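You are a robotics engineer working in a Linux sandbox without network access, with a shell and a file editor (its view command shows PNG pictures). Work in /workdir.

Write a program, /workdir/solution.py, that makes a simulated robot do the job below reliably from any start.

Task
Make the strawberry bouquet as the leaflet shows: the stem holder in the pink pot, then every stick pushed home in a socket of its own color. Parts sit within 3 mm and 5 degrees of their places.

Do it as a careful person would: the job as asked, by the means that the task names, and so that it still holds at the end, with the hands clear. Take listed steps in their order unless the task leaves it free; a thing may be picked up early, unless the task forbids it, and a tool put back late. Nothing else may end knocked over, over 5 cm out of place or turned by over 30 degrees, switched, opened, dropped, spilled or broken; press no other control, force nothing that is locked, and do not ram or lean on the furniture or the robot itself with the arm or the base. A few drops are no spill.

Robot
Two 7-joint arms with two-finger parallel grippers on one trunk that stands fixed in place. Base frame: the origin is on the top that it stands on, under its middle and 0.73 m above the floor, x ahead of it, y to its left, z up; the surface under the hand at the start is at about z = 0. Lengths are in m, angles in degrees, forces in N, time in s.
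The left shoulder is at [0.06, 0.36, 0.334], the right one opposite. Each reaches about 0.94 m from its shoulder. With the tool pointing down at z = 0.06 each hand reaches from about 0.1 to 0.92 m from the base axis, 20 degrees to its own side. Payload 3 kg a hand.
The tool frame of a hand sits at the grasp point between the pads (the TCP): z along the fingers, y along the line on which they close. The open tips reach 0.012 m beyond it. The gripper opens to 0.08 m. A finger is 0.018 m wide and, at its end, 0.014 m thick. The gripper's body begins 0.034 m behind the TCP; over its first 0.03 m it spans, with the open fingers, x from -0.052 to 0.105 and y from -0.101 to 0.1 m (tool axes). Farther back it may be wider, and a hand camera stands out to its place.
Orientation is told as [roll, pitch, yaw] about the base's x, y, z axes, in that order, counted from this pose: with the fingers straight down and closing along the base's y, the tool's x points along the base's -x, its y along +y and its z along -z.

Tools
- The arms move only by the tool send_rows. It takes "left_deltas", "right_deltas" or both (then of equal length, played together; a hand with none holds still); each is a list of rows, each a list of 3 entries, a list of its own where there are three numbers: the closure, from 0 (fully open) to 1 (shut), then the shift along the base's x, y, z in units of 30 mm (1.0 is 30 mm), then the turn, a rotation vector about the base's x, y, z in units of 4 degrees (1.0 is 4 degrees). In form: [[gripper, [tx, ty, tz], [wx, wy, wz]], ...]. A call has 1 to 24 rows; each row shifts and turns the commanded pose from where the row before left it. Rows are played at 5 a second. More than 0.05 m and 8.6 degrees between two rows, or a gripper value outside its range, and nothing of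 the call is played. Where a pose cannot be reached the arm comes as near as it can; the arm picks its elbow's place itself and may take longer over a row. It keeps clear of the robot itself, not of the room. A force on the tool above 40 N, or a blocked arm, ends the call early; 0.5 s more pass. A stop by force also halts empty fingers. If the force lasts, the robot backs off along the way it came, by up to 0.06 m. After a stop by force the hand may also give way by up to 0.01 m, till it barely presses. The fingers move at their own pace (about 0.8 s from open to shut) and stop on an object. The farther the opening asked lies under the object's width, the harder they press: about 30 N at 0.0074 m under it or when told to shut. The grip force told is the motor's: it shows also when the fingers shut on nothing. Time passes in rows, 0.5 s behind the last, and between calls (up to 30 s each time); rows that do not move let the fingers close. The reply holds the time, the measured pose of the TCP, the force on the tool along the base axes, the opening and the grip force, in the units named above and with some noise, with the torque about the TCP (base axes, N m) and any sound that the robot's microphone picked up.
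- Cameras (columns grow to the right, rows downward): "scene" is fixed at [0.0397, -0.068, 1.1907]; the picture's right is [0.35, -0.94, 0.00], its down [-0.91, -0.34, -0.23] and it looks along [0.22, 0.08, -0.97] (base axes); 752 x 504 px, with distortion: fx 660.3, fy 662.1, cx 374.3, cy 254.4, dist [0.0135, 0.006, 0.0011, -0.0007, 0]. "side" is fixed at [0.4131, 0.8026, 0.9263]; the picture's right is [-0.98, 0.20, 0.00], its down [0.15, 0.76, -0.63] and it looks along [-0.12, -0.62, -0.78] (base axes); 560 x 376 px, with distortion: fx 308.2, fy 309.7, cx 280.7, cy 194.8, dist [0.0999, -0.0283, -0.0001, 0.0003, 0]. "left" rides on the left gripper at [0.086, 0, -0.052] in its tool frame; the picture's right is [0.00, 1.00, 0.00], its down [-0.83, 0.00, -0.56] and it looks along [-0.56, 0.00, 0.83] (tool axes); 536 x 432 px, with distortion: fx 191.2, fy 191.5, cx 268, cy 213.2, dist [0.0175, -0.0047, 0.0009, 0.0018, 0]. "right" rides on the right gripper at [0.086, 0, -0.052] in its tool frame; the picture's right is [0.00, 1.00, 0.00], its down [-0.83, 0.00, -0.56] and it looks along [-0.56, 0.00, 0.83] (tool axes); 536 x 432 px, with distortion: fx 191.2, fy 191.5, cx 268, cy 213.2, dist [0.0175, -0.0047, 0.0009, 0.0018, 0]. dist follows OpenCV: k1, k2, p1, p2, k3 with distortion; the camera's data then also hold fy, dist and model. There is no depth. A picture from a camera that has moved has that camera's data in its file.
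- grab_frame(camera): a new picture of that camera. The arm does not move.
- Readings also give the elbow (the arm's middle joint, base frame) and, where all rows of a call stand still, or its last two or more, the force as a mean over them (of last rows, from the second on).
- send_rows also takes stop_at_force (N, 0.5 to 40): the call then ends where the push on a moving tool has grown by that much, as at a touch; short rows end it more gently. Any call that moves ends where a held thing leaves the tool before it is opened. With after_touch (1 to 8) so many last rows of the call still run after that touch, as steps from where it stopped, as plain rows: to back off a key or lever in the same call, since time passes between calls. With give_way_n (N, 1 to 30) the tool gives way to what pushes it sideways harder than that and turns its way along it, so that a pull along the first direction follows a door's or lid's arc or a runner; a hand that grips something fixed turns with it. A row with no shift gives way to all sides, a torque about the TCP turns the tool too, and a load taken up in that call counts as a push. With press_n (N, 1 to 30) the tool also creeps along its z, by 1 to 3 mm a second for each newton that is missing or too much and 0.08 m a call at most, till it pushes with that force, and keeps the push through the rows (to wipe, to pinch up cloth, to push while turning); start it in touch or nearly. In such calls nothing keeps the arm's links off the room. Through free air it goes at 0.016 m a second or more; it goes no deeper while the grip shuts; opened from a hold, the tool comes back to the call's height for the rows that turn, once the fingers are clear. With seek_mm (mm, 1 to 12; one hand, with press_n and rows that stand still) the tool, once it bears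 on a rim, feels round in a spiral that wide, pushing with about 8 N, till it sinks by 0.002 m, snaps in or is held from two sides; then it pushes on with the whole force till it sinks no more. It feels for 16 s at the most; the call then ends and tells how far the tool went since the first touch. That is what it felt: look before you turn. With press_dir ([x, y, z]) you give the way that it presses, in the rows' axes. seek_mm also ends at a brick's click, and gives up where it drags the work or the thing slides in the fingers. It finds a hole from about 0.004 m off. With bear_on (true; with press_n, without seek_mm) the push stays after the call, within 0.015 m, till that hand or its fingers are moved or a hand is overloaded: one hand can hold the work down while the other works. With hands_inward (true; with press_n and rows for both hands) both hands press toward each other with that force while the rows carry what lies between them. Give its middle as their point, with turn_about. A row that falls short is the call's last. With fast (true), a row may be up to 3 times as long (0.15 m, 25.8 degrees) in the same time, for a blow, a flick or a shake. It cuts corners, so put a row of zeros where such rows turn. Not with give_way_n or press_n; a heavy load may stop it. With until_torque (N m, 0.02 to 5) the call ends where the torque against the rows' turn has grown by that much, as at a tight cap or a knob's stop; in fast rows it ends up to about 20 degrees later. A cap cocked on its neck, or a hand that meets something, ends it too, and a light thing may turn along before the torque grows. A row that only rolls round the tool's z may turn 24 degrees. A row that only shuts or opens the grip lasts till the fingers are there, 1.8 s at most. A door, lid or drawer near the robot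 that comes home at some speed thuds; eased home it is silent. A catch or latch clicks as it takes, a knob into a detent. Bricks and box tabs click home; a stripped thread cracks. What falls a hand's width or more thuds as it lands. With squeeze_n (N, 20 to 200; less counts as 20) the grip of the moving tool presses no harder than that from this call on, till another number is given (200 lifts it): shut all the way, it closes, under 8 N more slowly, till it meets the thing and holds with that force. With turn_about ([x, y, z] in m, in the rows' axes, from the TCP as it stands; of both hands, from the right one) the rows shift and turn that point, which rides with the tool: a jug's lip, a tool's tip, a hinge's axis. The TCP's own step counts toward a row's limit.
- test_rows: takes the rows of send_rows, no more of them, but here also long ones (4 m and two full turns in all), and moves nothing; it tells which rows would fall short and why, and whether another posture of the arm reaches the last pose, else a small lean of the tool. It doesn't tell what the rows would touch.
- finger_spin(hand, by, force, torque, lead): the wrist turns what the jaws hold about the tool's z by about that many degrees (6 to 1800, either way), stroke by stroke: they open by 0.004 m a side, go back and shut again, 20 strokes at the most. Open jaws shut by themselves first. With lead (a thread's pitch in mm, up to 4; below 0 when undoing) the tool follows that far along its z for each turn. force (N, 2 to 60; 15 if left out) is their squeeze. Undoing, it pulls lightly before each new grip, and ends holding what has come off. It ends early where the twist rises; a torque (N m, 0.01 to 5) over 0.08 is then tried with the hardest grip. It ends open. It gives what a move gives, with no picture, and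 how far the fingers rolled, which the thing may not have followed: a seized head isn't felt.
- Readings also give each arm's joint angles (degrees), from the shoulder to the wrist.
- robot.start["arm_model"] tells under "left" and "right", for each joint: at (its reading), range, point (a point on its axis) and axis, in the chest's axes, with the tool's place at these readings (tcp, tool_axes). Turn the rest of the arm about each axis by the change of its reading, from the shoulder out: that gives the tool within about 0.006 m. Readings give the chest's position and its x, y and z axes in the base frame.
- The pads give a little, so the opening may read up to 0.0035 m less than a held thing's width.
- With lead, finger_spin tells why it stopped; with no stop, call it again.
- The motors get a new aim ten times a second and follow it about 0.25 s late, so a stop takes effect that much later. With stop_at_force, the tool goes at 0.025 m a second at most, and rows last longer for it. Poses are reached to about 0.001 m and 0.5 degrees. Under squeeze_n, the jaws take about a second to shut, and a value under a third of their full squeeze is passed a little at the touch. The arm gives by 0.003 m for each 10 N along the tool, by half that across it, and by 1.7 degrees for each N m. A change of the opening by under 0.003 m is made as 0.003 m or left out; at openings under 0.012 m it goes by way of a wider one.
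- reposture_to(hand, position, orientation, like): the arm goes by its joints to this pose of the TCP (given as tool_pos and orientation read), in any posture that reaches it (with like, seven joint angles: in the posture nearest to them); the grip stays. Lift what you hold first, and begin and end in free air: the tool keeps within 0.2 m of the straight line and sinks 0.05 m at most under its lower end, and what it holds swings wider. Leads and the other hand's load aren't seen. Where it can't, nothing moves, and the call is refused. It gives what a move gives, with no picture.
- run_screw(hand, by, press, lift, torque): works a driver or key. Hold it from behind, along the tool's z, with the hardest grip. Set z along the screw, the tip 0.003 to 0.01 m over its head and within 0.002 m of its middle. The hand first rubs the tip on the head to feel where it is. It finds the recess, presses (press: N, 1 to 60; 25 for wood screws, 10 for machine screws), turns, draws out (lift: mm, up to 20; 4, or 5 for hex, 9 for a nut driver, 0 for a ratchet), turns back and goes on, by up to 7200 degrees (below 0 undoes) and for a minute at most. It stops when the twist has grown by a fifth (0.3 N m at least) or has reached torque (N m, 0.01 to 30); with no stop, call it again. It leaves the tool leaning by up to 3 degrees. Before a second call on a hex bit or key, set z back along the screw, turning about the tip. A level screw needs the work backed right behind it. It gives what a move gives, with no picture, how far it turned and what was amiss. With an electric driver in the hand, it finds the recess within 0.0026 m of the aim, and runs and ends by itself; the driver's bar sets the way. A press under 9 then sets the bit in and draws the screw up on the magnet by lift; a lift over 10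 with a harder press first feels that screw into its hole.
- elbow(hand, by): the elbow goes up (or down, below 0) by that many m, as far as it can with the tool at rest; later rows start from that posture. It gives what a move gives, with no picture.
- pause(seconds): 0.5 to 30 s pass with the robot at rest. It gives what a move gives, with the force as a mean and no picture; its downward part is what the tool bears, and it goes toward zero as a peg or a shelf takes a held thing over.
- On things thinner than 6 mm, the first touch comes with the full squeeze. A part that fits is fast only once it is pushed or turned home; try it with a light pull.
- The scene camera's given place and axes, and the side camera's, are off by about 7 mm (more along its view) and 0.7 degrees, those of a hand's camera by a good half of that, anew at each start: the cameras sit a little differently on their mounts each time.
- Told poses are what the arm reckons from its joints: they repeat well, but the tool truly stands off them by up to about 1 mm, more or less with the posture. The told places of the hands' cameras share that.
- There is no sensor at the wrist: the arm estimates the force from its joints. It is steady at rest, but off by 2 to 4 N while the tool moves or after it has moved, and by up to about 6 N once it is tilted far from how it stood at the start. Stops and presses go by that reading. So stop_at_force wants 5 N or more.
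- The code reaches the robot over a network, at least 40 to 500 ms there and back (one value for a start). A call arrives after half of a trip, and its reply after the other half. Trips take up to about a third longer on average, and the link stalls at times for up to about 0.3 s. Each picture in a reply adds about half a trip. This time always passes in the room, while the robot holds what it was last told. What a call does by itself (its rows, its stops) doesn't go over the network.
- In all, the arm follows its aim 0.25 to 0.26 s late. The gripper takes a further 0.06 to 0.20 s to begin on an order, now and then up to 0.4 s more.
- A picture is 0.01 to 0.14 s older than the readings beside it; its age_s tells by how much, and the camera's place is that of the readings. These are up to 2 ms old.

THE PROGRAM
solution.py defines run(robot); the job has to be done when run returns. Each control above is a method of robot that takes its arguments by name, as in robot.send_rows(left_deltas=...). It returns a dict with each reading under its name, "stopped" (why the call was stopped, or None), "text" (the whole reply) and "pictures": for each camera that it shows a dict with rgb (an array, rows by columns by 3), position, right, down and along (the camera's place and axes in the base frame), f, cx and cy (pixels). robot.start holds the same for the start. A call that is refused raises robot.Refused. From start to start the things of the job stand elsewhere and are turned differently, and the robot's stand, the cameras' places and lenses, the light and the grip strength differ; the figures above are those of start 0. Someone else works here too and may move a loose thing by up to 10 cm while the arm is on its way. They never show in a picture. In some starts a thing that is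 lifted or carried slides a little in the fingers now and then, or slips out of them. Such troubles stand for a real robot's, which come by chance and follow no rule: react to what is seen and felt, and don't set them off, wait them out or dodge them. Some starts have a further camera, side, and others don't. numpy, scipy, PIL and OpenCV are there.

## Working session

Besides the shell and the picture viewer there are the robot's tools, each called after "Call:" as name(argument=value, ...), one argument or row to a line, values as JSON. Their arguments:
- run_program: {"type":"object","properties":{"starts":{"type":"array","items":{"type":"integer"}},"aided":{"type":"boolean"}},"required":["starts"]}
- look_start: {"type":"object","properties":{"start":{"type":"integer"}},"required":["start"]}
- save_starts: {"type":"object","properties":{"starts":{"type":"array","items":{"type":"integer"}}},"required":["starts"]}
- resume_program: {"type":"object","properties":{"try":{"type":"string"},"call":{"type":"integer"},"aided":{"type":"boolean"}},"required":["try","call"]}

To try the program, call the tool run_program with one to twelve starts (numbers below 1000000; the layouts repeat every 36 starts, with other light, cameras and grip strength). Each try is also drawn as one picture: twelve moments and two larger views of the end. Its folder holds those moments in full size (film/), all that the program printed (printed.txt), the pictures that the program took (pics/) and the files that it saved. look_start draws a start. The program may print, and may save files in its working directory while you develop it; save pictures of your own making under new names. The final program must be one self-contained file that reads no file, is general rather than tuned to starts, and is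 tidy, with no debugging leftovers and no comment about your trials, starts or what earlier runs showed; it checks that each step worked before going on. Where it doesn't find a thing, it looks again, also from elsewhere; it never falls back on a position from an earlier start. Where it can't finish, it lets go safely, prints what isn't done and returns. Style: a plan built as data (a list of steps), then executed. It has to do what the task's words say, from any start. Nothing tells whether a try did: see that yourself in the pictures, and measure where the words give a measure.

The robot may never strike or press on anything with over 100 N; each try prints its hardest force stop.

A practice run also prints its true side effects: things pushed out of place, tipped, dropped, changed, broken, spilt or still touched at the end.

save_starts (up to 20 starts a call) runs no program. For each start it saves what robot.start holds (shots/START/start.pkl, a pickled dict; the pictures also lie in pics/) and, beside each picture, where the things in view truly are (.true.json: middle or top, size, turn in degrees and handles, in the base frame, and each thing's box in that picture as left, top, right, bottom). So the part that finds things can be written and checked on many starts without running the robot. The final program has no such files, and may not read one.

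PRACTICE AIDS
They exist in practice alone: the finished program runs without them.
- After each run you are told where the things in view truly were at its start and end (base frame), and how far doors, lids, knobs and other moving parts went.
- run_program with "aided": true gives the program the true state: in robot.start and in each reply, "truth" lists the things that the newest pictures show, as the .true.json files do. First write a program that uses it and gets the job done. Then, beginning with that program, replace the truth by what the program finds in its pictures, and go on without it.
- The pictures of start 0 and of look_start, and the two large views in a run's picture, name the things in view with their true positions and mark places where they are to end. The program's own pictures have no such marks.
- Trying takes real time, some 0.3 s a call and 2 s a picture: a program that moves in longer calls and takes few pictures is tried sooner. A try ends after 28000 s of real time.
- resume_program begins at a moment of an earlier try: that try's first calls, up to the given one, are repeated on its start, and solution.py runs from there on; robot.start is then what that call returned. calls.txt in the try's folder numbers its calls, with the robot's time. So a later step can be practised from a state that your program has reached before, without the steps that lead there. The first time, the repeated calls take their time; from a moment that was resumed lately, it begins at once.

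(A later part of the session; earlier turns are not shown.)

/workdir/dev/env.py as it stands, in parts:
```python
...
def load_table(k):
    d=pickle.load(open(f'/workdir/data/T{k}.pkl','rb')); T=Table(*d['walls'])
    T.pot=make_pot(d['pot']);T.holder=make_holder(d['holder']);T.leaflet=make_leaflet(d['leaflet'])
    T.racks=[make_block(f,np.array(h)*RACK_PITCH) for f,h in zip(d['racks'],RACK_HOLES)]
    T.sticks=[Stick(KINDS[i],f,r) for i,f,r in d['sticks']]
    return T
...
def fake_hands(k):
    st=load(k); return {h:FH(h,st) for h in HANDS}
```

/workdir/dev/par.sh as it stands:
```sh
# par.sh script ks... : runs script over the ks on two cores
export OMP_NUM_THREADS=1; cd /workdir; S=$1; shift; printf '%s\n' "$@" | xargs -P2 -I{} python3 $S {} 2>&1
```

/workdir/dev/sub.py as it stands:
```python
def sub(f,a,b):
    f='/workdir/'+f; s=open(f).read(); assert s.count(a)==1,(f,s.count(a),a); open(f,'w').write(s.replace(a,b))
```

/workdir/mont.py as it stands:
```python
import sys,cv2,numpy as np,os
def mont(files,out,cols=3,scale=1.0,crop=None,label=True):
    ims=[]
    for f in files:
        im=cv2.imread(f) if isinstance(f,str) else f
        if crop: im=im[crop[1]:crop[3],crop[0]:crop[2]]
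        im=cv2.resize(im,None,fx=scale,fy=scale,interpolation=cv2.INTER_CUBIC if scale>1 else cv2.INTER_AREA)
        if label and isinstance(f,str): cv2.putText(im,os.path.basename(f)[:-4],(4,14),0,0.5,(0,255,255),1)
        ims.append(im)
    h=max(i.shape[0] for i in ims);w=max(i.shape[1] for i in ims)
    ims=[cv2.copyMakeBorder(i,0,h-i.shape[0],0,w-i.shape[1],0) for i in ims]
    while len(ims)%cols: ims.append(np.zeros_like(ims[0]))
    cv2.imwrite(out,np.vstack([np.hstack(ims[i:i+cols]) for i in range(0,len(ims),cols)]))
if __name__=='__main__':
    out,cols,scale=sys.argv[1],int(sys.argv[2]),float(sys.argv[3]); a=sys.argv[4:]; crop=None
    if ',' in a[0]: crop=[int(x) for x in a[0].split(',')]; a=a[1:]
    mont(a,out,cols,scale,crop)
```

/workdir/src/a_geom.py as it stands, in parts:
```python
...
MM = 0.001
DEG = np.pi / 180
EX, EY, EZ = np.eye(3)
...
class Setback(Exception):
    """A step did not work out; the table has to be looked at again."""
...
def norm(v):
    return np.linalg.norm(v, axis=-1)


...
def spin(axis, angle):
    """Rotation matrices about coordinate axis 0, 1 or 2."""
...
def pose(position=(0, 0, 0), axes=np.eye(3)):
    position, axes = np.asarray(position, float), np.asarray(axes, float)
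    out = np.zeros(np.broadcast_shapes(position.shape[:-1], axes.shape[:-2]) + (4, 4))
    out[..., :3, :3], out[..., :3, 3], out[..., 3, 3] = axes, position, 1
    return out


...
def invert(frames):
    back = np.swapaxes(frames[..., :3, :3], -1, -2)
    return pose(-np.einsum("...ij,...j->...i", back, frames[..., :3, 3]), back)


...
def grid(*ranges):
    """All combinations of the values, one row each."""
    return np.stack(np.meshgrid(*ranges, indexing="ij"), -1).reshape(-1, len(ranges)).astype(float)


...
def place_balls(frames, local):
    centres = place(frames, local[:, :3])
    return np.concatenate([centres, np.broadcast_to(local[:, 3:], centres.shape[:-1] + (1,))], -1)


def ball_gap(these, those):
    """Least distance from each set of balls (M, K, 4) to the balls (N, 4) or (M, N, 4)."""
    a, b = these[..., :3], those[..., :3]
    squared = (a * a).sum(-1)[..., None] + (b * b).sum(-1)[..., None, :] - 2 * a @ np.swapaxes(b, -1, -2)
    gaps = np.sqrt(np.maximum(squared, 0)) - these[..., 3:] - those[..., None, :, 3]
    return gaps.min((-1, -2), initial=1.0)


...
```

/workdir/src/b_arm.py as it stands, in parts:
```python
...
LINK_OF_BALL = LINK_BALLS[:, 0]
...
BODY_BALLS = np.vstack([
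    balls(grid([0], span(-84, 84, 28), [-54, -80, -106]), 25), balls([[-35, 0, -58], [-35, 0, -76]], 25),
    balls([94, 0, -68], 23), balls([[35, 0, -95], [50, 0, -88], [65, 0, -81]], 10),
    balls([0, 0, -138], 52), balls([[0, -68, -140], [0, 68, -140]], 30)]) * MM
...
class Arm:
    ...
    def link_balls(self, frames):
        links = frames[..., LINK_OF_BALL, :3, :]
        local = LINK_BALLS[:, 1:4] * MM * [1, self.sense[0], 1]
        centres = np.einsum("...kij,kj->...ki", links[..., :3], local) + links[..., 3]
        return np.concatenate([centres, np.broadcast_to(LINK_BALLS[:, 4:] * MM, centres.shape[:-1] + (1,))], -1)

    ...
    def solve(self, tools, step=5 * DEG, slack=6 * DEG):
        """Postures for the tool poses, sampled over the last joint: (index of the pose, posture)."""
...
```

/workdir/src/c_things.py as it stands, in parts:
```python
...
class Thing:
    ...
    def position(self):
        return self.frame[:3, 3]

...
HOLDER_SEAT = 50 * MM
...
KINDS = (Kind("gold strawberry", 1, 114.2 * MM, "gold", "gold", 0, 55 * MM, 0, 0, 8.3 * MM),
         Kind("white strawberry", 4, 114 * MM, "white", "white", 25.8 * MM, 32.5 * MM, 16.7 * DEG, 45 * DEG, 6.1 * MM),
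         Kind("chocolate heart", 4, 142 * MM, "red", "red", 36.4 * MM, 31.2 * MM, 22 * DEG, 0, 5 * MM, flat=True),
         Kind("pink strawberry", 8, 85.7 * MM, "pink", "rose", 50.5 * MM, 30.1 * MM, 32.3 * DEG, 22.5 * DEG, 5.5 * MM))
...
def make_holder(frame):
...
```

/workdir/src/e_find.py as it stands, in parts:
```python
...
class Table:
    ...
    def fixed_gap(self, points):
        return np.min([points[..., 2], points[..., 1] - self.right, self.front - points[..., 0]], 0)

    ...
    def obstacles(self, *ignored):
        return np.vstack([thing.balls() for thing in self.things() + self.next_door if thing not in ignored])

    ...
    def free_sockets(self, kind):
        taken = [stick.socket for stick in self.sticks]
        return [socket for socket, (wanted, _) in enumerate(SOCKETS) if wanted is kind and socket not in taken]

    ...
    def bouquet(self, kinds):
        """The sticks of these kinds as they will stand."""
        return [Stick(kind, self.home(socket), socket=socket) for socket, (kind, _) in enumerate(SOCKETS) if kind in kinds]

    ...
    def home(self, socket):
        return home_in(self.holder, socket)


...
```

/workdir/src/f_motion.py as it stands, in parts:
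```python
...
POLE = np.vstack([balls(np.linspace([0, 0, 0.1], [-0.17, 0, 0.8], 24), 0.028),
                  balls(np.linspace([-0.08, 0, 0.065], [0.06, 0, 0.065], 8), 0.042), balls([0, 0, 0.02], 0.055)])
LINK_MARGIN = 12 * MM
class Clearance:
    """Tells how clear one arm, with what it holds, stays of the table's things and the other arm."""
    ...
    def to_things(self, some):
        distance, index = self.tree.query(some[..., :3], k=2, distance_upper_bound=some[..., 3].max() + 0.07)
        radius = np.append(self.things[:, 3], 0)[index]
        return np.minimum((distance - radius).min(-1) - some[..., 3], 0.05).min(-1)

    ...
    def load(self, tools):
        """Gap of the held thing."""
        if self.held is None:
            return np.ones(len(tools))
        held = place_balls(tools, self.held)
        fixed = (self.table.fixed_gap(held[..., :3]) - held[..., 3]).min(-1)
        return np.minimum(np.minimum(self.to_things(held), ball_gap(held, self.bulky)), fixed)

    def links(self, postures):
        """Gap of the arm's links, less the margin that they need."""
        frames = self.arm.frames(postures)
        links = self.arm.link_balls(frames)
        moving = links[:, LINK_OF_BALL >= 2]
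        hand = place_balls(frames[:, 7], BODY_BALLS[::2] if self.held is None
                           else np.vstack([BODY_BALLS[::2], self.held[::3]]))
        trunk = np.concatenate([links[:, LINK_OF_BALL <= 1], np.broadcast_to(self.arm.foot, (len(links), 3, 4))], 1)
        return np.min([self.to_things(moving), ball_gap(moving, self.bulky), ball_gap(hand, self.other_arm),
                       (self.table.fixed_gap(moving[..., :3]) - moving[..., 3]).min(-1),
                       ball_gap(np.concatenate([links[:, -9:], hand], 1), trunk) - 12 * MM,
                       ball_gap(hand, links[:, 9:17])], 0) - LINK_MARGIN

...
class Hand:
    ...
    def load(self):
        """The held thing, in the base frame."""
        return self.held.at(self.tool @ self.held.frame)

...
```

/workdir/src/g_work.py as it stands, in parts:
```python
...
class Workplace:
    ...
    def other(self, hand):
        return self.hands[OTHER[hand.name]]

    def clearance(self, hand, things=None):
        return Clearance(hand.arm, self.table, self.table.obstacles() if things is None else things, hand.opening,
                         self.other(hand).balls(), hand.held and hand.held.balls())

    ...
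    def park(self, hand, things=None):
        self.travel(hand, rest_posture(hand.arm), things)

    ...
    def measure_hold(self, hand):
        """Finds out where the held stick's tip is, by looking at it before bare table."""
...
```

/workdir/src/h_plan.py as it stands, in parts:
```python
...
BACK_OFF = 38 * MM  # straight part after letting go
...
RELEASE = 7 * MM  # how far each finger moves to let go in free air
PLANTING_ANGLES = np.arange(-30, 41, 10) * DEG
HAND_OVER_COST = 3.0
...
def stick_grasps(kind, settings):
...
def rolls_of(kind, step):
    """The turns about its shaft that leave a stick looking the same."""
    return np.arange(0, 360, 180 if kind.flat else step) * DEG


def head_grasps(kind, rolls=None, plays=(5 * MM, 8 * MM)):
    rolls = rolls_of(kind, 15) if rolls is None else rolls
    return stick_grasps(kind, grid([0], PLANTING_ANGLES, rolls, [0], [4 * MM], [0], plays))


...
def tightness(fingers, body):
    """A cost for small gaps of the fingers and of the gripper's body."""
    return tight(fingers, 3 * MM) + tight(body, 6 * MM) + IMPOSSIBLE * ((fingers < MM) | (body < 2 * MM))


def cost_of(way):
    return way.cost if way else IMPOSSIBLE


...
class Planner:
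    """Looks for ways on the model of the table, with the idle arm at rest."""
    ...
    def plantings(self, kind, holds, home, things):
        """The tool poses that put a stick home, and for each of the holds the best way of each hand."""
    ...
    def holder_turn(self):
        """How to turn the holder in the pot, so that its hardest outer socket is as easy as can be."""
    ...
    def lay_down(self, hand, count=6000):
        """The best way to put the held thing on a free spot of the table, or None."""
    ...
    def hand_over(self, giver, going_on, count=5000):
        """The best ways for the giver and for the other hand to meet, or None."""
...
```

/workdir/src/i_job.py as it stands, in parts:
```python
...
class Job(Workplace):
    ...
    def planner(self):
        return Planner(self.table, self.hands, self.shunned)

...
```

```bash
cd /workdir; ls data/T*.pkl | wc -l; time bash dev/par.sh dev/t_seq.py 0 1 2 3 4 5 6 7 8 9 10 11 | cut -c1-520
```

```text
25
Traceback (most recent call last):
  File "/workdir/dev/t_seq.py", line 47, in <module>
    if step.due(j.table): step.carry_out(j)
                          ~~~~~~~~~~~~~~^^^
  File "/workdir/src/i_job.py", line 334, in carry_out
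    getattr(job, self.action)(*[self.kind] * (self.kind is not None))
    ~~~~~~~~~~~~~~~~~~~~~~~~~^^^^^^^^^^^^^^^^^^^^^^^^^^^^^^^^^^^^^^^^
  File "/workdir/src/i_job.py", line 307, in plant_stick
    self.deliver(self.loaded)
    ~~~~~~~~~~~~^^^^^^^^^^^^^
  File "/workdir/src/i_job.py", line 236, in deliver
    self.measure_hold(hand)
    ~~~~~~~~~~~~~~~~~^^^^^^
  File "/workdir/src/g_work.py", line 171, in measure_hold
    tools = pose(hand.tool[:3, 3] + shifts, Rotation.from_rotvec(turns).as_matrix() @ hand.tool[:3, :3])
                 ^^^^^^^^^
AttributeError: 'FH' object has no attribute 'tool'
Traceback (most recent call last):
  File "/workdir/dev/t_seq.py", line 47, in <module>
    if step.due(j.table): step.carry_out(j)
                          ~~~~~~~~~~~~~~^^^
  File "/workdir/src/i_job.py", line 334, in carry_out
    getattr(job, self.action)(*[self.kind] * (self.kind is not None))
    ~~~~~~~~~~~~~~~~~~~~~~~~~^^^^^^^^^^^^^^^^^^^^^^^^^^^^^^^^^^^^^^^^
  File "/workdir/src/i_job.py", line 307, in plant_stick
    self.deliver(self.loaded)
    ~~~~~~~~~~~~^^^^^^^^^^^^^
  File "/workdir/src/i_job.py", line 236, in deliver
    self.measure_hold(hand)
    ~~~~~~~~~~~~~~~~~^^^^^^
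  File "/workdir/src/g_work.py", line 171, in measure_hold
    tools = pose(hand.tool[:3, 3] + shifts, Rotation.from_rotvec(turns).as_matrix() @ hand.tool[:3, :3])
                 ^^^^^^^^^
AttributeError: 'FH' object has no attribute 'tool'
Traceback (most recent call last):
  File "/workdir/dev/t_seq.py", line 47, in <module>
    if step.due(j.table): step.carry_out(j)
                          ~~~~~~~~~~~~~~^^^
  File "/workdir/src/i_job.py", line 334, in carry_out
    getattr(job, self.action)(*[self.kind] * (self.kind is not None))
    ~~~~~~~~~~~~~~~~~~~~~~~~~^^^^^^^^^^^^^^^^^^^^^^^^^^^^^^^^^^^^^^^^
  File "/workdir/dev/t_seq.py", line 40, in seat_holder
    t=time.time(); turn=s.planner.holder_turn(); s.out.append('turn %.0f %.0fs'%(turn/DEG,time.time()-t)); h=s.fetch(lambda:[s.table.holder],anyhow); w=s.planner.seat(h,turn); s.travel(h,w.posture)
                                                                                                             ~~~~~~~^^^^^^^^^^^^^^^^^^^^^^^^^^^^^^^^
  File "/workdir/src/i_job.py", line 261, in fetch
    self.clear_away(way)
    ~~~~~~~~~~~~~~~^^^^^
  File "/workdir/src/i_job.py", line 247, in clear_away
    self.unload(way.hand)
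    ~~~~~~~~~~~^^^^^^^^^^
  File "/workdir/src/i_job.py", line 224, in unload
    with self.taking(way):
         ~~~~~~~~~~~^^^^^
  File "/workdir/src/i_job.py", line 47, in taking
    start = way.hand.tool
            ^^^^^^^^^^^^^
AttributeError: 'FH' object has no attribute 'tool'
Traceback (most recent call last):
  File "/workdir/dev/t_seq.py", line 47, in <module>
    if step.due(j.table): step.carry_out(j)
                          ~~~~~~~~~~~~~~^^^
  File "/workdir/src/i_job.py", line 334, in carry_out
    getattr(job, self.action)(*[self.kind] * (self.kind is not None))
    ~~~~~~~~~~~~~~~~~~~~~~~~~^^^^^^^^^^^^^^^^^^^^^^^^^^^^^^^^^^^^^^^^
  File "/workdir/src/i_job.py", line 307, in plant_stick
    self.deliver(self.loaded)
    ~~~~~~~~~~~~^^^^^^^^^^^^^
  File "/workdir/src/i_job.py", line 236, in deliver
    self.measure_hold(hand)
    ~~~~~~~~~~~~~~~~~^^^^^^
  File "/workdir/src/g_work.py", line 171, in measure_hold
    tools = pose(hand.tool[:3, 3] + shifts, Rotation.from_rotvec(turns).as_matrix() @ hand.tool[:3, :3])
                 ^^^^^^^^^
AttributeError: 'FH' object has no attribute 'tool'
Traceback (most recent call last):
  File "/workdir/dev/t_seq.py", line 47, in <module>
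    if step.due(j.table): step.carry_out(j)
                          ~~~~~~~~~~~~~~^^^
  File "/workdir/src/i_job.py", line 334, in carry_out
    getattr(job, self.action)(*[self.kind] * (self.kind is not None))
    ~~~~~~~~~~~~~~~~~~~~~~~~~^^^^^^^^^^^^^^^^^^^^^^^^^^^^^^^^^^^^^^^^
  File "/workdir/src/i_job.py", line 307, in plant_stick
    self.deliver(self.loaded)
    ~~~~~~~~~~~~^^^^^^^^^^^^^
  File "/workdir/src/i_job.py", line 236, in deliver
    self.measure_hold(hand)
    ~~~~~~~~~~~~~~~~~^^^^^^
  File "/workdir/src/g_work.py", line 171, in measure_hold
    tools = pose(hand.tool[:3, 3] + shifts, Rotation.from_rotvec(turns).as_matrix() @ hand.tool[:3, :3])
                 ^^^^^^^^^
AttributeError: 'FH' object has no attribute 'tool'
Traceback (most recent call last):
  File "/workdir/dev/t_seq.py", line 47, in <module>
    if step.due(j.table): step.carry_out(j)
                          ~~~~~~~~~~~~~~^^^
  File "/workdir/src/i_job.py", line 334, in carry_out
    getattr(job, self.action)(*[self.kind] * (self.kind is not None))
    ~~~~~~~~~~~~~~~~~~~~~~~~~^^^^^^^^^^^^^^^^^^^^^^^^^^^^^^^^^^^^^^^^
  File "/workdir/src/i_job.py", line 307, in plant_stick
    self.deliver(self.loaded)
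    ~~~~~~~~~~~~^^^^^^^^^^^^^
  File "/workdir/src/i_job.py", line 236, in deliver
    self.measure_hold(hand)
    ~~~~~~~~~~~~~~~~~^^^^^^
  File "/workdir/src/g_work.py", line 171, in measure_hold
    tools = pose(hand.tool[:3, 3] + shifts, Rotation.from_rotvec(turns).as_matrix() @ hand.tool[:3, :3])
                 ^^^^^^^^^
AttributeError: 'FH' object has no attribute 'tool'
Traceback (most recent call last):
  File "/workdir/dev/t_seq.py", line 47, in <module>
    if step.due(j.table): step.carry_out(j)
                          ~~~~~~~~~~~~~~^^^
  File "/workdir/src/i_job.py", line 334, in carry_out
    getattr(job, self.action)(*[self.kind] * (self.kind is not None))
    ~~~~~~~~~~~~~~~~~~~~~~~~~^^^^^^^^^^^^^^^^^^^^^^^^^^^^^^^^^^^^^^^^
  File "/workdir/src/i_job.py", line 307, in plant_stick
    self.deliver(self.loaded)
    ~~~~~~~~~~~~^^^^^^^^^^^^^
  File "/workdir/src/i_job.py", line 236, in deliver
    self.measure_hold(hand)
    ~~~~~~~~~~~~~~~~~^^^^^^
  File "/workdir/src/g_work.py", line 171, in measure_hold
    tools = pose(hand.tool[:3, 3] + shifts, Rotation.from_rotvec(turns).as_matrix() @ hand.tool[:3, :3])
                 ^^^^^^^^^
AttributeError: 'FH' object has no attribute 'tool'
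Traceback (most recent call last):
  File "/workdir/dev/t_seq.py", line 47, in <module>
    if step.due(j.table): step.carry_out(j)
                          ~~~~~~~~~~~~~~^^^
  File "/workdir/src/i_job.py", line 334, in carry_out
    getattr(job, self.action)(*[self.kind] * (self.kind is not None))
    ~~~~~~~~~~~~~~~~~~~~~~~~~^^^^^^^^^^^^^^^^^^^^^^^^^^^^^^^^^^^^^^^^
  File "/workdir/src/i_job.py", line 307, in plant_stick
    self.deliver(self.loaded)
    ~~~~~~~~~~~~^^^^^^^^^^^^^
  File "/workdir/src/i_job.py", line 236, in deliver
    self.measure_hold(hand)
    ~~~~~~~~~~~~~~~~~^^^^^^
  File "/workdir/src/g_work.py", line 171, in measure_hold
    tools = pose(hand.tool[:3, 3] + shifts, Rotation.from_rotvec(turns).as_matrix() @ hand.tool[:3, :3])
                 ^^^^^^^^^
AttributeError: 'FH' object has no attribute 'tool'
Traceback (most recent call last):
  File "/workdir/dev/t_seq.py", line 47, in <module>
    if step.due(j.table): step.carry_out(j)
                          ~~~~~~~~~~~~~~^^^
  File "/workdir/src/i_job.py", line 334, in carry_out
    getattr(job, self.action)(*[self.kind] * (self.kind is not None))
    ~~~~~~~~~~~~~~~~~~~~~~~~~^^^^^^^^^^^^^^^^^^^^^^^^^^^^^^^^^^^^^^^^
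  File "/workdir/src/i_job.py", line 307, in plant_stick
    self.deliver(self.loaded)
    ~~~~~~~~~~~~^^^^^^^^^^^^^
  File "/workdir/src/i_job.py", line 236, in deliver
    self.measure_hold(hand)
    ~~~~~~~~~~~~~~~~~^^^^^^
  File "/workdir/src/g_work.py", line 171, in measure_hold
    tools = pose(hand.tool[:3, 3] + shifts, Rotation.from_rotvec(turns).as_matrix() @ hand.tool[:3, :3])
                 ^^^^^^^^^
AttributeError: 'FH' object has no attribute 'tool'
Traceback (most recent call last):
  File "/workdir/dev/t_seq.py", line 47, in <module>
    if step.due(j.table): step.carry_out(j)
                          ~~~~~~~~~~~~~~^^^
  File "/workdir/src/i_job.py", line 334, in carry_out
    getattr(job, self.action)(*[self.kind] * (self.kind is not None))
    ~~~~~~~~~~~~~~~~~~~~~~~~~^^^^^^^^^^^^^^^^^^^^^^^^^^^^^^^^^^^^^^^^
  File "/workdir/src/i_job.py", line 307, in plant_stick
    self.deliver(self.loaded)
    ~~~~~~~~~~~~^^^^^^^^^^^^^
  File "/workdir/src/i_job.py", line 236, in deliver
    self.measure_hold(hand)
    ~~~~~~~~~~~~~~~~~^^^^^^
  File "/workdir/src/g_work.py", line 171, in measure_hold
    tools = pose(hand.tool[:3, 3] + shifts, Rotation.from_rotvec(turns).as_matrix() @ hand.tool[:3, :3])
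                 ^^^^^^^^^
AttributeError: 'FH' object has no attribute 'tool'
Traceback (most recent call last):
  File "/workdir/dev/t_seq.py", line 47, in <module>
    if step.due(j.table): step.carry_out(j)
                          ~~~~~~~~~~~~~~^^^
  File "/workdir/src/i_job.py", line 334, in carry_out
    getattr(job, self.action)(*[self.kind] * (self.kind is not None))
    ~~~~~~~~~~~~~~~~~~~~~~~~~^^^^^^^^^^^^^^^^^^^^^^^^^^^^^^^^^^^^^^^^
  File "/workdir/src/i_job.py", line 307, in plant_stick
    self.deliver(self.loaded)
    ~~~~~~~~~~~~^^^^^^^^^^^^^
  File "/workdir/src/i_job.py", line 236, in deliver
    self.measure_hold(hand)
    ~~~~~~~~~~~~~~~~~^^^^^^
  File "/workdir/src/g_work.py", line 171, in measure_hold
    tools = pose(hand.tool[:3, 3] + shifts, Rotation.from_rotvec(turns).as_matrix() @ hand.tool[:3, :3])
                 ^^^^^^^^^
AttributeError: 'FH' object has no attribute 'tool'
Traceback (most recent call last):
  File "/workdir/dev/t_seq.py", line 47, in <module>
    if step.due(j.table): step.carry_out(j)
                          ~~~~~~~~~~~~~~^^^
  File "/workdir/src/i_job.py", line 334, in carry_out
    getattr(job, self.action)(*[self.kind] * (self.kind is not None))
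    ~~~~~~~~~~~~~~~~~~~~~~~~~^^^^^^^^^^^^^^^^^^^^^^^^^^^^^^^^^^^^^^^^
  File "/workdir/src/i_job.py", line 307, in plant_stick
    self.deliver(self.loaded)
    ~~~~~~~~~~~~^^^^^^^^^^^^^
  File "/workdir/src/i_job.py", line 236, in deliver
    self.measure_hold(hand)
    ~~~~~~~~~~~~~~~~~^^^^^^
  File "/workdir/src/g_work.py", line 171, in measure_hold
    tools = pose(hand.tool[:3, 3] + shifts, Rotation.from_rotvec(turns).as_matrix() @ hand.tool[:3, :3])
                 ^^^^^^^^^
AttributeError: 'FH' object has no attribute 'tool'
real	0m27.206s
user	0m50.294s
sys	0m1.660s
```

```bash
cd /workdir; python3 - <<'EOF'
exec(open('dev/sub.py').read())
sub('dev/t_seq.py','''    def lay_down(s,h):
        w=s.planner.lay_down(h)
        if not w: s.out.append('NOLAY'); return False
''','''    def measure_hold(s,h): pass
    def unload(s,h):
        w=s.planner.lay_down(h)
        if not w and h.held.kind: s.hand_over(h,for_laying_down); h=s.other(h); w=s.planner.lay_down(h)
        if not w: raise Setback('NOLAY')
        s.park(s.other(h))
''')
sub('dev/t_seq.py','''            for h in j.hands.values(): h.held=None
''','''            for h in j.hands.values(): h.held=None
        except Exception as e: print(k,repr(e)); break
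''')
sub('dev/t_seq.py',"    print(k,'%.0fs'%(time.time()-t),*j.out,flush=True)","""    import re
    open(f'/tmp/seq{k}.txt','w').write(' '.join(j.out)); o=' '.join(j.out); c=[float(x) for x in re.findall(r'\\((-?[\\d.]+)\\)',o)]
    print(k,'%.0fs'%(time.time()-t),'handovers',o.count('>'),'lays',o.count('LAY'),'noroute',o.count('NOROUTE'),'nofollow',o.count('NOFOLLOW'),'worst',sorted(c)[-3:],[x for x in j.out if '!!!' in x],flush=True)""")
EOF
time bash dev/par.sh dev/t_seq.py 0 1 2 3 4 5 6 7 8 9 10 11 | tail -20 | cut -c1-300
```

```text
0 34s handovers 6 lays 0 noroute 0 nofollow 0 worst [6.4, 6.7, 9.6] []
1 59s handovers 7 lays 0 noroute 0 nofollow 0 worst [6.3, 6.6, 6.7] []
2 47s handovers 8 lays 1 noroute 0 nofollow 0 worst [8.4, 9.4, 9.4] ['!!! no socket for a pink strawberry can be reached', '!!! no socket for a pink strawberry can be reached']
3 49s handovers 5 lays 0 noroute 0 nofollow 0 worst [6.2, 9.2, 9.5] []
4 50s handovers 10 lays 1 noroute 0 nofollow 0 worst [7.2, 7.2, 8.0] []
5 50s handovers 6 lays 1 noroute 0 nofollow 0 worst [5.9, 11.6, 23.6] ['!!! no socket for a pink strawberry can be reached']
7 45s handovers 8 lays 0 noroute 0 nofollow 0 worst [7.4, 7.8, 8.6] []
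6 75s handovers 9 lays 0 noroute 2 nofollow 0 worst [7.0, 7.1, 8.6] []
9 30s handovers 7 lays 0 noroute 0 nofollow 1 worst [6.5, 7.5, 9.0] ['!!! no socket for a pink strawberry can be reached', '!!! no socket for a pink strawberry can be reached']
8 49s handovers 7 lays 0 noroute 1 nofollow 1 worst [5.6, 6.9, 8.9] ['!!! the next thing is out of reach']
10 45s handovers 7 lays 0 noroute 0 nofollow 0 worst [5.3, 5.6, 8.2] []
11 ValueError('zero-size array to reduction operation minimum which has no identity')
11 56s handovers 7 lays 0 noroute 0 nofollow 0 worst [7.4, 7.4, 9.8] []
real	5m9.861s
user	9m42.610s
sys	0m5.709s
```

```bash
cd /workdir; cat dev/t_self.py; sed -n 75,100p src/b_arm.py; cat dev/rec.py | head -30; ls runs | tr '\n' ' '
```

```text
exec(open('/workdir/dev/rec.py').read())
ok={}; bad=[]
for d in sorted(glob.glob('/workdir/runs/0[12]*')):
    if not os.path.exists(d+'/rec.pkl'): continue
    R=rec(d.split('/')[-1]); A={h:Arm(h,R['start']) for h in HANDS}
    for i,(c,kw,r) in enumerate(R['calls']):
        if c=='grab_frame': continue
        h=kw.get('hand') or ('left' if 'left_deltas' in kw else 'right'); a=A[h]; q=np.array(r[h+'_joint angles'])*DEG*a.sense; fr=a.frames(q); L=a.link_balls(fr)
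        own=np.vstack([L[-9:],place_balls(fr[7],BODY_BALLS)]); tr=np.vstack([L[LINK_OF_BALL<=1],a.foot]); G=(norm(own[:,None,:3]-tr[:,:3])-own[:,3:]-tr[:,3])*1e3
        blocked="robot's body" in r['text']
        g={(n1,n2):G[s1,s2].min() for n1,s1 in(('wrist',slice(0,9)),('hand',slice(9,None))) for n2,s2 in(('l0',slice(0,4)),('l1',slice(4,9)),('foot',slice(9,None)))}
        if blocked: bad.append((d[-11:],i,{k:int(v) for k,v in g.items() if v<45},np.round(q/DEG)))
        else:
            for k,v in g.items(): ok.setdefault(k,[]).append(v)
for k,v in ok.items(): print(k,np.sort(v)[:12].round())
for b in bad: print(b)
        self.shoulder = np.array(model["point"][0]) + start["chest position"]
        self.low, self.high = np.sort(np.array(model["range"]) * DEG * self.sense[:, None], 1).T
        self.low[5] = max(self.low[5], -26 * DEG)  # bent back farther, the hand comes too near the forearm
        self.foot = balls(self.shoulder * [1, 1, 0] + [[0, 0, 0.02], [0, 0, 0.09], [-0.07, 0, 0.04]],
                          [0.105, 0.08, 0.105])

    def frames(self, postures):
        """The seven link frames and the tool frame: (..., 8, 4, 4)."""
        frame, out = pose(self.shoulder), []
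        for joint in range(7):
            frame = frame @ pose(JOINT_OFFSETS[joint], spin(1 if joint % 2 else 2, postures[..., joint]))
            out.append(frame)
        return np.stack(out + [frame @ pose(JOINT_OFFSETS[7])], -3)

    def tool(self, postures):
        return self.frames(postures)[..., 7, :, :]

    def link_balls(self, frames):
        links = frames[..., LINK_OF_BALL, :3, :]
        local = LINK_BALLS[:, 1:4] * MM * [1, self.sense[0], 1]
        centres = np.einsum("...kij,kj->...ki", links[..., :3], local) + links[..., 3]
        return np.concatenate([centres, np.broadcast_to(LINK_BALLS[:, 4:] * MM, centres.shape[:-1] + (1,))], -1)

    def balls(self, posture, opening):
        """The whole arm, as the other arm has to keep clear of it."""
        frames = self.frames(posture)
exec(open('/workdir/dev/env.py').read())
def rec(run): 
    d=glob.glob(f'/workdir/runs/{run}')[0]; R=pickle.load(open(d+'/rec.pkl','rb')); R['dir']=d; return R
KBY={k.colour:k for k in KINDS}
def pic(R,i):
    if 'P' not in R:
        R['P']=[None]+[next(iter(rep['pictures'].items())) for c,kw,rep in R['calls'] if c=='grab_frame']
        R['F']=[None]+[f for f in sorted(glob.glob(R['dir']+'/pics/*.png')) if not f.split('/')[-1].startswith('000')]
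    p=dict(R['P'][i][1]); p['rgb']=cv2.imread(R['F'][i])[...,::-1].copy(); return p
def mkview(R,d):
    c=Camera(); c.frame=d['cam']; c.green=d['green']; p=pic(R,d['pic']); v=View(p,c); v.told=d['told']; v.shaded=d.get('shaded',False); v.open=cv2.imdecode(d['open'],0).astype('f4'); v.rgb=cv2.undistort(p['rgb'],v.lens,np.array(p['dist'])); v.pic=d['pic']; return v
def mkthing(d):
    t=make_holder(d['frame']) if d['name']=='holder' else make_pot(d['frame']) if d['name']=='pot' else Stick(KBY[d['name']],d['frame'],d['racked'],d['socket'])
    t.hinge=d['hinge']; t.leeway=d['leeway']; return t
def events(R,what,pics=None): return [e for e in R['events'] if e['what']==what and (pics is None or e['views'][-1]['pic'] in pics)]
def show(R,e,size=110,scale=3,gain=1.3,which='after'):
    v=mkview(R,e['views'][-1]); t=mkthing(e[which]); im=draw(v,[t],scale,gain=gain)
    px=v.project(t.balls()[:,:3])[0].clip(0,[535,431]); c=((px.min(0)+px.max(0))/2).clip(size,[536-size,432-size]).astype(int)
    im=im[(c[1]-size)*scale:(c[1]+size)*scale,(c[0]-size)*scale:(c[0]+size)*scale].copy(); cv2.putText(im,'%s#%d'%(e['what'],v.pic),(4,16),0,.6,(0,255,255),2); return im
def table_of(e):
    T=Table(*e['walls']); T.pot=make_pot(e['pot']); T.holder=make_holder(e['holder']) if e['holder'] is not None else None; T.leaflet=make_leaflet(e['leaflet'])
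    T.racks=[make_block(f,np.array(h)*RACK_PITCH) for f,h in zip(e['racks'],RACK_HOLES)]; T.sticks=[Stick(KINDS[i],f,r,s) for i,f,r,s in e['sticks']]; return T
def readings(R,n):
    return next(rep for c,kw,rep in R['calls'][:n][::-1] if c!='grab_frame')
class _Replay:
    class Refused(Exception): pass
    def __init__(s,R): s.R=R; s.start=R['start']
    def grab_frame(s,camera): return dict(pictures={camera:pic(s.R,s.n)})
def survey_of(R,e,fresh=False):
    """the views of a recorded survey, the held things and the table before it"""
002_start1 004_start21 005_start21 006_start21 007_start0 007_start1 007_start2 008_start2 009_start0 009_start1 009_start10 009_start11 009_start12 009_start3 009_start4 009_start5 009_start6 009_start7 009_start8 009_start9 010_start21 011_start13 011_start14 011_start15 011_start16 011_start17 011_start18 011_start19 011_start20 011_start21 011_start22 011_start23 011_start24 012_start0 012_start3 012_start6 013_start0 013_start1 013_start3 013_start6 014_start1 015_start3 015_start6 016_start0 016_start3 016_start6 017_start37 017_start38 017_start40 017_start41 
```

```bash
cd /workdir; python3 dev/t_self.py 2>&1 | tail -20 | cut -c1-250; cat /tmp/seq2.txt | tail -c 400; echo; cat /tmp/seq9.txt | tail -c 300; python3 - <<'EOF'
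exec(open('/workdir/dev/env.py').read())
for f in sorted(glob.glob('data/T[0-9]*.pkl'),key=lambda f:int(f[6:-4])):
    k=int(f[6:-4]); T=load_table(k); h=fake_hands(k); print(k,T.pot.position[:2].round(2),end='; ')
print([x.arm.shoulder.round(3) for x in h.values()])
EOF
```

```text
('wrist', 'l0') [ 5. 29. 33. 37. 38. 39. 41. 42. 47. 48. 53. 58.]
('wrist', 'l1') [ 9. 16. 17. 18. 18. 18. 18. 18. 19. 21. 21. 23.]
('wrist', 'foot') [106. 106. 110. 119. 120. 122. 129. 131. 132. 137. 138. 144.]
('hand', 'l0') [21. 38. 42. 48. 50. 50. 51. 53. 53. 53. 55. 57.]
('hand', 'l1') [21. 27. 37. 37. 37. 43. 46. 47. 63. 64. 64. 66.]
('hand', 'foot') [27. 27. 37. 55. 61. 62. 78. 84. 84. 93. 97. 97.]
('017_start37', 552, {('wrist', 'l1'): 15}, array([  16.,  -61.,   92.,  166., -130.,   -1.,   36.]))
('017_start38', 421, {}, array([-63.,  42., -15.,  93.,   4.,  52.,  31.]))
('017_start38', 423, {}, array([-63.,  42., -15.,  93.,   4.,  52.,  31.]))
('017_start38', 474, {}, array([ -75.,   43.,   -4.,  106.,  -57.,   17., -107.]))
('017_start41', 671, {}, array([-62.,  48., -16.,  88.,   9.,  50., -56.]))
('017_start41', 673, {}, array([-62.,  48., -16.,  88.,   9.,  50., -56.]))
)* >lH-10(2.7) 3(0.0) | r:lH10(0.6) 8(0.0) | r:rH0(0.7) 6(0.0) | r:rH-30(0.9) 7(0.1) | r:rS90(9.4)* >lH30(1.6) 5(0.1) | p:rH-10(0.6) 12(0.0) | p:lS90(3.6)* >rH0(1.2) 9(0.5) | p:lS90(3.7) >rH-10(1.0) 11(0.2) | p:lS110(3.7)* >rH30(1.0) 10(0.2) | p:rH31(4.9) ~4 16(0.2) | p:rS90(5.4) >lH0(1.1) 15(0.4) !!! no socket for a pink strawberry can be reached !!! no socket for a pink strawberry can be reached
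) >lH40(1.4) 8(0.2) | r:rS91(9.0) >lH-10(1.4) 6(0.0) | p:rH0(1.3) ~4 NOFOLLOW 15(0.3) | p:rH-10(0.7) 12(0.0) | p:lH-30(0.6) 16(0.0) | p:lH-30(0.8) 11(0.0) | p:lH-30(0.9) 9(0.0) | p:rH30(1.0) 10(0.3) !!! no socket for a pink strawberry can be reached !!! no socket for a pink strawberry can be reached0 [ 0.26 -0.02]; 1 [ 0.26 -0.03]; 2 [ 0.29 -0.13]; 3 [ 0.28 -0.02]; 4 [ 0.33 -0.04]; 5 [ 0.32 -0.15]; 6 [ 0.32 -0.04]; 7 [ 0.25 -0.03]; 8 [0.29 0.08]; 9 [0.25 0.11]; 10 [ 0.27 -0.07]; 11 [ 0.26 -0.05]; 12 [ 0.29 -0.03]; 13 [ 0.33 -0.04]; 14 [ 0.26 -0.04]; 15 [ 0.33 -0.04]; 16 [ 0.26 -0.03]; 17 [ 0.27 -0.02]; 18 [ 0.29 -0.03]; 19 [ 0.23 -0.  ]; 20 [ 0.34 -0.04]; 21 [ 0.25 -0.04]; 22 [ 0.32 -0.1 ]; 23 [ 0.31 -0.15]; 24 [ 0.26 -0.01]; [array([0.06 , 0.36 , 0.334]), array([ 0.06 , -0.36 ,  0.334])]
```

```bash
cd /workdir; cat > dev/t_sock.py <<'EOF'
exec(open('/workdir/dev/env.py').read())
# for each start: cost of the hardest pink socket (best turn), under several trunk margins
def links(self, postures):
    frames = self.arm.frames(postures); L = self.arm.link_balls(frames); moving = L[:, LINK_OF_BALL >= 2]
    hand = place_balls(frames[:, 7], BODY_BALLS[::2] if self.held is None else np.vstack([BODY_BALLS[::2], self.held[::3]]))
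    trunk = np.concatenate([L[:, LINK_OF_BALL <= 1], np.broadcast_to(self.arm.foot, (len(L), 3, 4))], 1)
    return np.min([self.to_things(moving), ball_gap(moving, self.bulky), ball_gap(hand, self.other_arm), (self.table.fixed_gap(moving[..., :3]) - moving[..., 3]).min(-1),
       ball_gap(L[:, -9:], trunk) + (12-M[0]) * MM, ball_gap(hand, trunk) + (12-M[1]) * MM, ball_gap(hand, L[:, 9:17])], 0) - LINK_MARGIN
Clearance.links=links
k=int(sys.argv[1]); T=load_table(k); H=fake_hands(k); out=[]
for M in ((4,4),(24,4),(4,24),(18,10)):
    P=Planner(T,H,[]); turn=P.holder_turn(); t=copy.copy(T); t.holder=make_holder(pose(T.pot.position+EZ*HOLDER_SEAT,spin(2,turn))); t.sticks=[]; t.sticks=t.bouquet(KINDS[:-1])
    holds=invert(head_grasps(KINDS[-1],[0],[0]).tool); P=Planner(t,H,[])
    c=[min(cost_of(w(h)) for w in P.plantings(KINDS[-1],holds,t.home(s),t.obstacles()) for h in H.values()) for s in t.free_sockets(KINDS[-1])]
    out.append('%s turn %.0f %s'%(M,turn/DEG,np.sort(c)[-3:].round(1)))
print(k,*out)
EOF
time bash dev/par.sh dev/t_sock.py 2 5 9 8 23 19 | tail -8
```

```text
5 (4, 4) turn 30 [0.4 0.6 3.8] (24, 4) turn 0 [  0.7   2.6 100. ] (4, 24) turn 0 [  0.6   2.5 100. ] (18, 10) turn 0 [  0.7   2.5 100. ]
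2 (4, 4) turn 0 [0.7 3.9 4. ] (24, 4) turn 0 [  0.7 100.  100. ] (4, 24) turn 0 [  0.7 100.  100. ] (18, 10) turn 0 [  0.7 100.  100. ]
9 (4, 4) turn 0 [  1.    2.2 100. ] (24, 4) turn 0 [  1. 100. 100.] (4, 24) turn 0 [  1.    3.6 100. ] (18, 10) turn 0 [  1.    2.8 100. ]
8 (4, 4) turn 38 [0.8 1.  2. ] (24, 4) turn 38 [0.8 1.1 2.3] (4, 24) turn 38 [0.8 1.  2. ] (18, 10) turn 38 [0.8 1.1 2.3]
23 (4, 4) turn 0 [  0.7   2.7 100. ] (24, 4) turn 0 [  0.8   3.1 100. ] (4, 24) turn 0 [  0.7   2.7 100. ] (18, 10) turn 0 [  0.7   2.8 100. ]
19 (4, 4) turn 7 [0.7 1.3 1.3] (24, 4) turn 7 [0.7 1.3 1.5] (4, 24) turn 7 [0.7 1.3 1.3] (18, 10) turn 7 [0.7 1.3 1.5]
real	0m28.188s
user	0m51.764s
sys	0m0.295s
```

```bash
cd /workdir; cat > dev/t_sock2.py <<'EOF'
exec(open('/workdir/dev/env.py').read())
def parts(self, postures):
    frames = self.arm.frames(postures); L = self.arm.link_balls(frames); moving = L[:, LINK_OF_BALL >= 2]
    hand = place_balls(frames[:, 7], BODY_BALLS[::2])
    trunk = np.concatenate([L[:, LINK_OF_BALL <= 1], np.broadcast_to(self.arm.foot, (len(L), 3, 4))], 1)
    return np.array([self.to_things(moving), ball_gap(moving, POLE), ball_gap(moving, self.other_arm), ball_gap(hand, self.other_arm), ball_gap(L[:, -9:], trunk), ball_gap(hand, trunk), ball_gap(hand, L[:, 9:17])]).T
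k=int(sys.argv[1]); T=load_table(k); H=fake_hands(k); kind=KINDS[-1]
print(k,'pot',T.pot.position[:2].round(3),'[things,pole,other,hand-other,wrist-trunk,hand-trunk,hand-arm]')
t=copy.copy(T); t.holder=make_holder(pose(T.pot.position+EZ*HOLDER_SEAT)); t.sticks=[]; t.sticks=t.bouquet(KINDS[:-1]); P=Planner(t,H,[]); things=t.obstacles()
angles=np.arange(-60,71,10)*DEG; holds=invert(stick_grasps(kind,grid([0],angles,[0],[0],[4*MM],[0],[0])).tool)
for s in t.free_sockets(kind):
    home=t.home(s); az=np.degrees(np.arctan2(home[1,2],home[0,2]))
    c=np.array([[cost_of(w(h)) for h in H.values()] for w in P.plantings(kind,holds,home,things)])
    if c[3:11].min()<2: continue
    print(' socket az %.0f'%az,{n:{int(round(a/DEG)):round(float(x),1) for a,x in zip(angles,c[:,i]) if x<99} for i,n in enumerate(H)})
    for h in H.values():
        cl=P.clearance(h,things); room=Clearance(None,t,things,0,np.vstack([x.arm.foot for x in H.values()]))
        tools=np.vstack([home@pose(axes=spin(2,rolls_of(kind,7.5)))@invert(x) for x in holds]); ang=np.repeat(angles,48)
        ok=tightness(*room.hand(tools,kind.thickness+.01,BACK_OFF))<99; tools,ang=tools[ok],ang[ok]
        i,q=h.arm.solve(tools,5*DEG)
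        if not len(i): print('   ',h.name,'no ik',ok.sum()); continue
        g=parts(cl,q); j=np.argmax(g.min(1)); print('   ',h.name,ok.sum(),len(set(i)),'best',(g[j]*1e3).round(),'angle %.0f'%(ang[i[j]]/DEG),'toolz',tools[i[j]][:3,2].round(2),(q[j]/DEG).round())
EOF
time bash dev/par.sh dev/t_sock2.py 2 5 9 23 | tail -50 | cut -c1-220
```

```text
5 pot [ 0.322 -0.152] [things,pole,other,hand-other,wrist-trunk,hand-trunk,hand-arm]
 socket az -158 {'left': {}, 'right': {}}
    left 51 51 best [ 50.  20.  22.  15. 251. 376. 213.] angle -40 toolz [ 0.94  0.12 -0.33] [-103.   35.   15.  115.   68.   71.   47.]
    right 51 4 best [ 50.  59. 316. 365.  27.  29. 209.] angle -40 toolz [ 0.94  0.12 -0.33] [   7.  -81.  115.  165. -139.  -14.   87.]
 socket az -113 {'left': {}, 'right': {-60: 1.2, -30: 2.6, 30: 2.9}}
    left 73 47 best [ 50. 233.   5.  66. 325. 432. 195.] angle 0 toolz [ 0.2   0.49 -0.85] [-33.  69. -69.  78.  70. 107.  32.]
    right 73 36 best [ 50. 365. 617. 528.  58.  52. 210.] angle -30 toolz [ 0.15  0.86 -0.49] [ -88.   57.   49.  158. -149.  -19. -168.]
2 pot [ 0.286 -0.135] [things,pole,other,hand-other,wrist-trunk,hand-trunk,hand-arm]
 socket az -158 {'left': {}, 'right': {}}
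    left 55 55 best [ 50.  14.  40.   6. 281. 332. 211.] angle -40 toolz [ 0.94  0.12 -0.33] [  17.  -86. -108.  123.  -17.   45.   97.]
    right 55 8 best [ 50.  37. 289. 340.  21.  27. 210.] angle -30 toolz [ 0.86  0.15 -0.49] [   7.  -67.  111.  163. -158.  -13.  102.]
 socket az -113 {'left': {}, 'right': {}}
    left 54 42 best [ 50. 204. -17.  50. 315. 438. 208.] angle 0 toolz [ 0.2   0.49 -0.85] [-34.  60. -61.  86.  59.  99.  22.]
    right 54 12 best [ 50. 335. 589. 505.  24.  27. 215.] angle 30 toolz [ 0.15  0.86 -0.49] [ -92.   60.   49.  163. -157.  -14.   17.]
9 pot [0.251 0.106] [things,pole,other,hand-other,wrist-trunk,hand-trunk,hand-arm]
 socket az 112 {'left': {}, 'right': {}}
    left no ik 39
    right 39 39 best [ 50.  71. -18.  53. 323. 441. 251.] angle 0 toolz [ 0.2  -0.49 -0.85] [ 94.  34. -17. 100.  -9.  74. -23.]
 socket az 158 {'left': {-60: 2.0}, 'right': {}}
    left 74 29 best [ 50.  47. 301. 309.  43.  32. 222.] angle 60 toolz [ 1.   -0.05  0.  ] [-89.  21. -22. 164.  73.  97. 162.]
    right 74 74 best [ 50.  15.  25.  15. 296. 309. 206.] angle 30 toolz [ 0.85 -0.21 -0.47] [-12. -83. 106. 125.  27.  54.  82.]
23 pot [ 0.312 -0.149] [things,pole,other,hand-other,wrist-trunk,hand-trunk,hand-arm]
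 socket az -158 {'left': {}, 'right': {}}
    left 49 49 best [ 50.  21.  25.   9. 256. 343.  85.] angle -40 toolz [ 0.94  0.12 -0.33] [-25.  92. -81. 118. 143. 142.  62.]
    right 49 4 best [ 50.  53. 313. 360.  29.  24. 208.] angle -40 toolz [ 0.94  0.12 -0.33] [  10.  -82.  115.  165. -138.  -17.   87.]
 socket az -113 {'left': {}, 'right': {-60: 1.5, 30: 3.1}}
    left 72 48 best [ 50. 172.  -3.  60. 332. 445. 204.] angle 0 toolz [ 0.2   0.49 -0.85] [-53.  47. -30.  82.  38.  88.  42.]
    right 72 34 best [ 50. 359. 612. 524.  46.  44. 208.] angle 30 toolz [ 0.15  0.86 -0.49] [-97.  69.  71. 159. 155. -18.  82.]
real	0m4.397s
user	0m7.978s
sys	0m0.365s
```

```bash
cd /workdir; python3 - <<'EOF'
import json,glob,numpy as np
for k in range(36):
    for f in sorted(glob.glob(f'shots/{k}/**/*scene*.true.json',recursive=True))[:1]:
        d=json.load(open(f)); d=d['things'] if isinstance(d,dict) and 'things' in d else d
        p=[x for x in d if x['name']=='pink pot']
        if p: c=np.array(p[0]['centre'][:2]); print(k,c.round(2),'%.0f'%(1e3*min(np.linalg.norm(c-[.06,s*.36]) for s in(1,-1))),end='; ')
EOF
cat > dev/t_sock3.py <<'EOF'
exec(open('/workdir/dev/env.py').read())
k=2; T=load_table(k); H=fake_hands(k); T.racks=[]; y=float(sys.argv[1]); out=[]
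for x in (.23,.26,.29,.32,.35):
    T.pot.frame=pose([x,y,0]); P=Planner(T,H,[]); turn=P.holder_turn(); t=copy.copy(T); t.holder=make_holder(pose(T.pot.position+EZ*HOLDER_SEAT,spin(2,turn))); t.sticks=[]; t.sticks=t.bouquet(KINDS[:-1])
    holds=invert(head_grasps(KINDS[-1],[0],[0]).tool); P=Planner(t,H,[])
    c=np.array([[min(cost_of(w(h)) for h in H.values()) for w in P.plantings(KINDS[-1],holds,t.home(s),t.obstacles())] for s in t.free_sockets(KINDS[-1])])
    out.append('%5.1f(%d)'%(c.min(1).max(),(c<99).sum(1).min()))
print(y,*out)
EOF
echo; bash dev/par.sh dev/t_sock3.py -0.15 -0.12 -0.09 -0.06 -0.03 0.0 | sort -n | tail
```

```text
0 [ 0.26 -0.02] 392; 1 [ 0.26 -0.03] 381; 2 [ 0.29 -0.14] 319; 3 [ 0.29 -0.02] 407; 4 [ 0.33 -0.04] 422; 5 [ 0.32 -0.15] 335; 6 [ 0.32 -0.04] 418; 7 [ 0.25 -0.03] 381; 8 [0.28 0.08] 355; 9 [0.25 0.11] 318; 10 [ 0.27 -0.07] 356; 11 [ 0.26 -0.05] 373; 12 [ 0.29 -0.03] 401; 13 [ 0.33 -0.04] 419; 14 [ 0.26 -0.04] 381; 15 [ 0.33 -0.04] 419; 16 [ 0.26 -0.03] 388; 17 [ 0.27 -0.02] 396; 18 [ 0.29 -0.03] 405; 19 [ 0.23 -0.  ] 399; 20 [ 0.34 -0.04] 425; 21 [ 0.26 -0.04] 375; 22 [ 0.32 -0.1 ] 367; 23 [ 0.31 -0.15] 329; 24 [ 0.26 -0.01] 400; 25 [ 0.3  -0.12] 340; 26 [ 0.29 -0.04] 393; 27 [0.33 0.06] 404; 28 [ 0.27 -0.13] 311; 29 [ 0.31 -0.06] 396; 30 [ 0.34 -0.06] 405; 31 [0.33 0.06] 404; 32 [ 0.33 -0.03] 427; 33 [ 0.25 -0.03] 379; 34 [ 0.27 -0.05] 370; 35 [ 0.27 -0.01] 408; 
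-0.15 100.0(0) 100.0(0) 100.0(0) 100.0(0)   1.1(2)
-0.12 100.0(0) 100.0(0) 100.0(0)   3.4(1)   0.8(5)
-0.09 100.0(0) 100.0(0) 100.0(0)   0.8(1)   0.7(1)
-0.06 100.0(0)   0.9(1)   0.7(1)   0.7(1)   0.4(2)
-0.03   1.8(1)   1.3(2)   0.9(2)   0.7(5)   0.4(5)
0.0   1.5(1)   0.9(3)   0.7(4)   0.8(5)   0.4(5)
```

```bash
cd /workdir; python3 - <<'EOF'
exec(open('dev/sub.py').read())
sub('src/f_motion.py',"""                       ball_gap(np.concatenate([links[:, -9:], hand], 1), trunk) - 12 * MM,
                       ball_gap(hand, links[:, 9:17])], 0) - LINK_MARGIN""","""                       ball_gap(links[:, -9:], trunk) - 7 * MM, ball_gap(hand, trunk),
                       ball_gap(hand, links[:, 9:17])], 0) - LINK_MARGIN""")
sub('src/h_plan.py',"np.arange(-30, 41, 10)","np.arange(-30, 61, 10)")
sub('dev/t_sock3.py',"t.sticks=t.bouquet(KINDS[:-1])","t.sticks=t.bouquet(KINDS[:int(os.environ.get('N',3))])")
EOF
grep -n "^import\|^from" dev/env.py; for n in 3 2; do N=$n bash dev/par.sh dev/t_sock3.py -0.15 -0.12 -0.09 -0.06 | sort -n | tail -8; done
```

```text
1:import os,sys,time,pickle,glob; sys.path.insert(0,'/workdir')
2:from lib0 import truth
3:from mont import mont
55:from lib0 import load
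-0.15 100.0(0)   3.4(1) 100.0(0) 100.0(0)   0.9(2)
-0.12   3.4(1) 100.0(0) 100.0(0)   1.2(3)   0.8(5)
-0.09 100.0(0) 100.0(0)   2.0(3)   0.7(5)   0.7(1)
-0.06 100.0(0)   0.9(1)   0.8(1)   0.7(1)   0.4(5)
-0.15 100.0(0)   1.9(2)   1.3(2)   0.7(6)   0.6(5)
-0.12   1.9(2)   1.5(2)   0.8(6)   0.8(6)   0.3(8)
-0.09   1.6(3)   1.0(4)   0.8(6)   0.4(9)   0.3(5)
-0.06   1.4(3)   0.5(4)   0.4(6)   0.3(7)   0.3(10)
```

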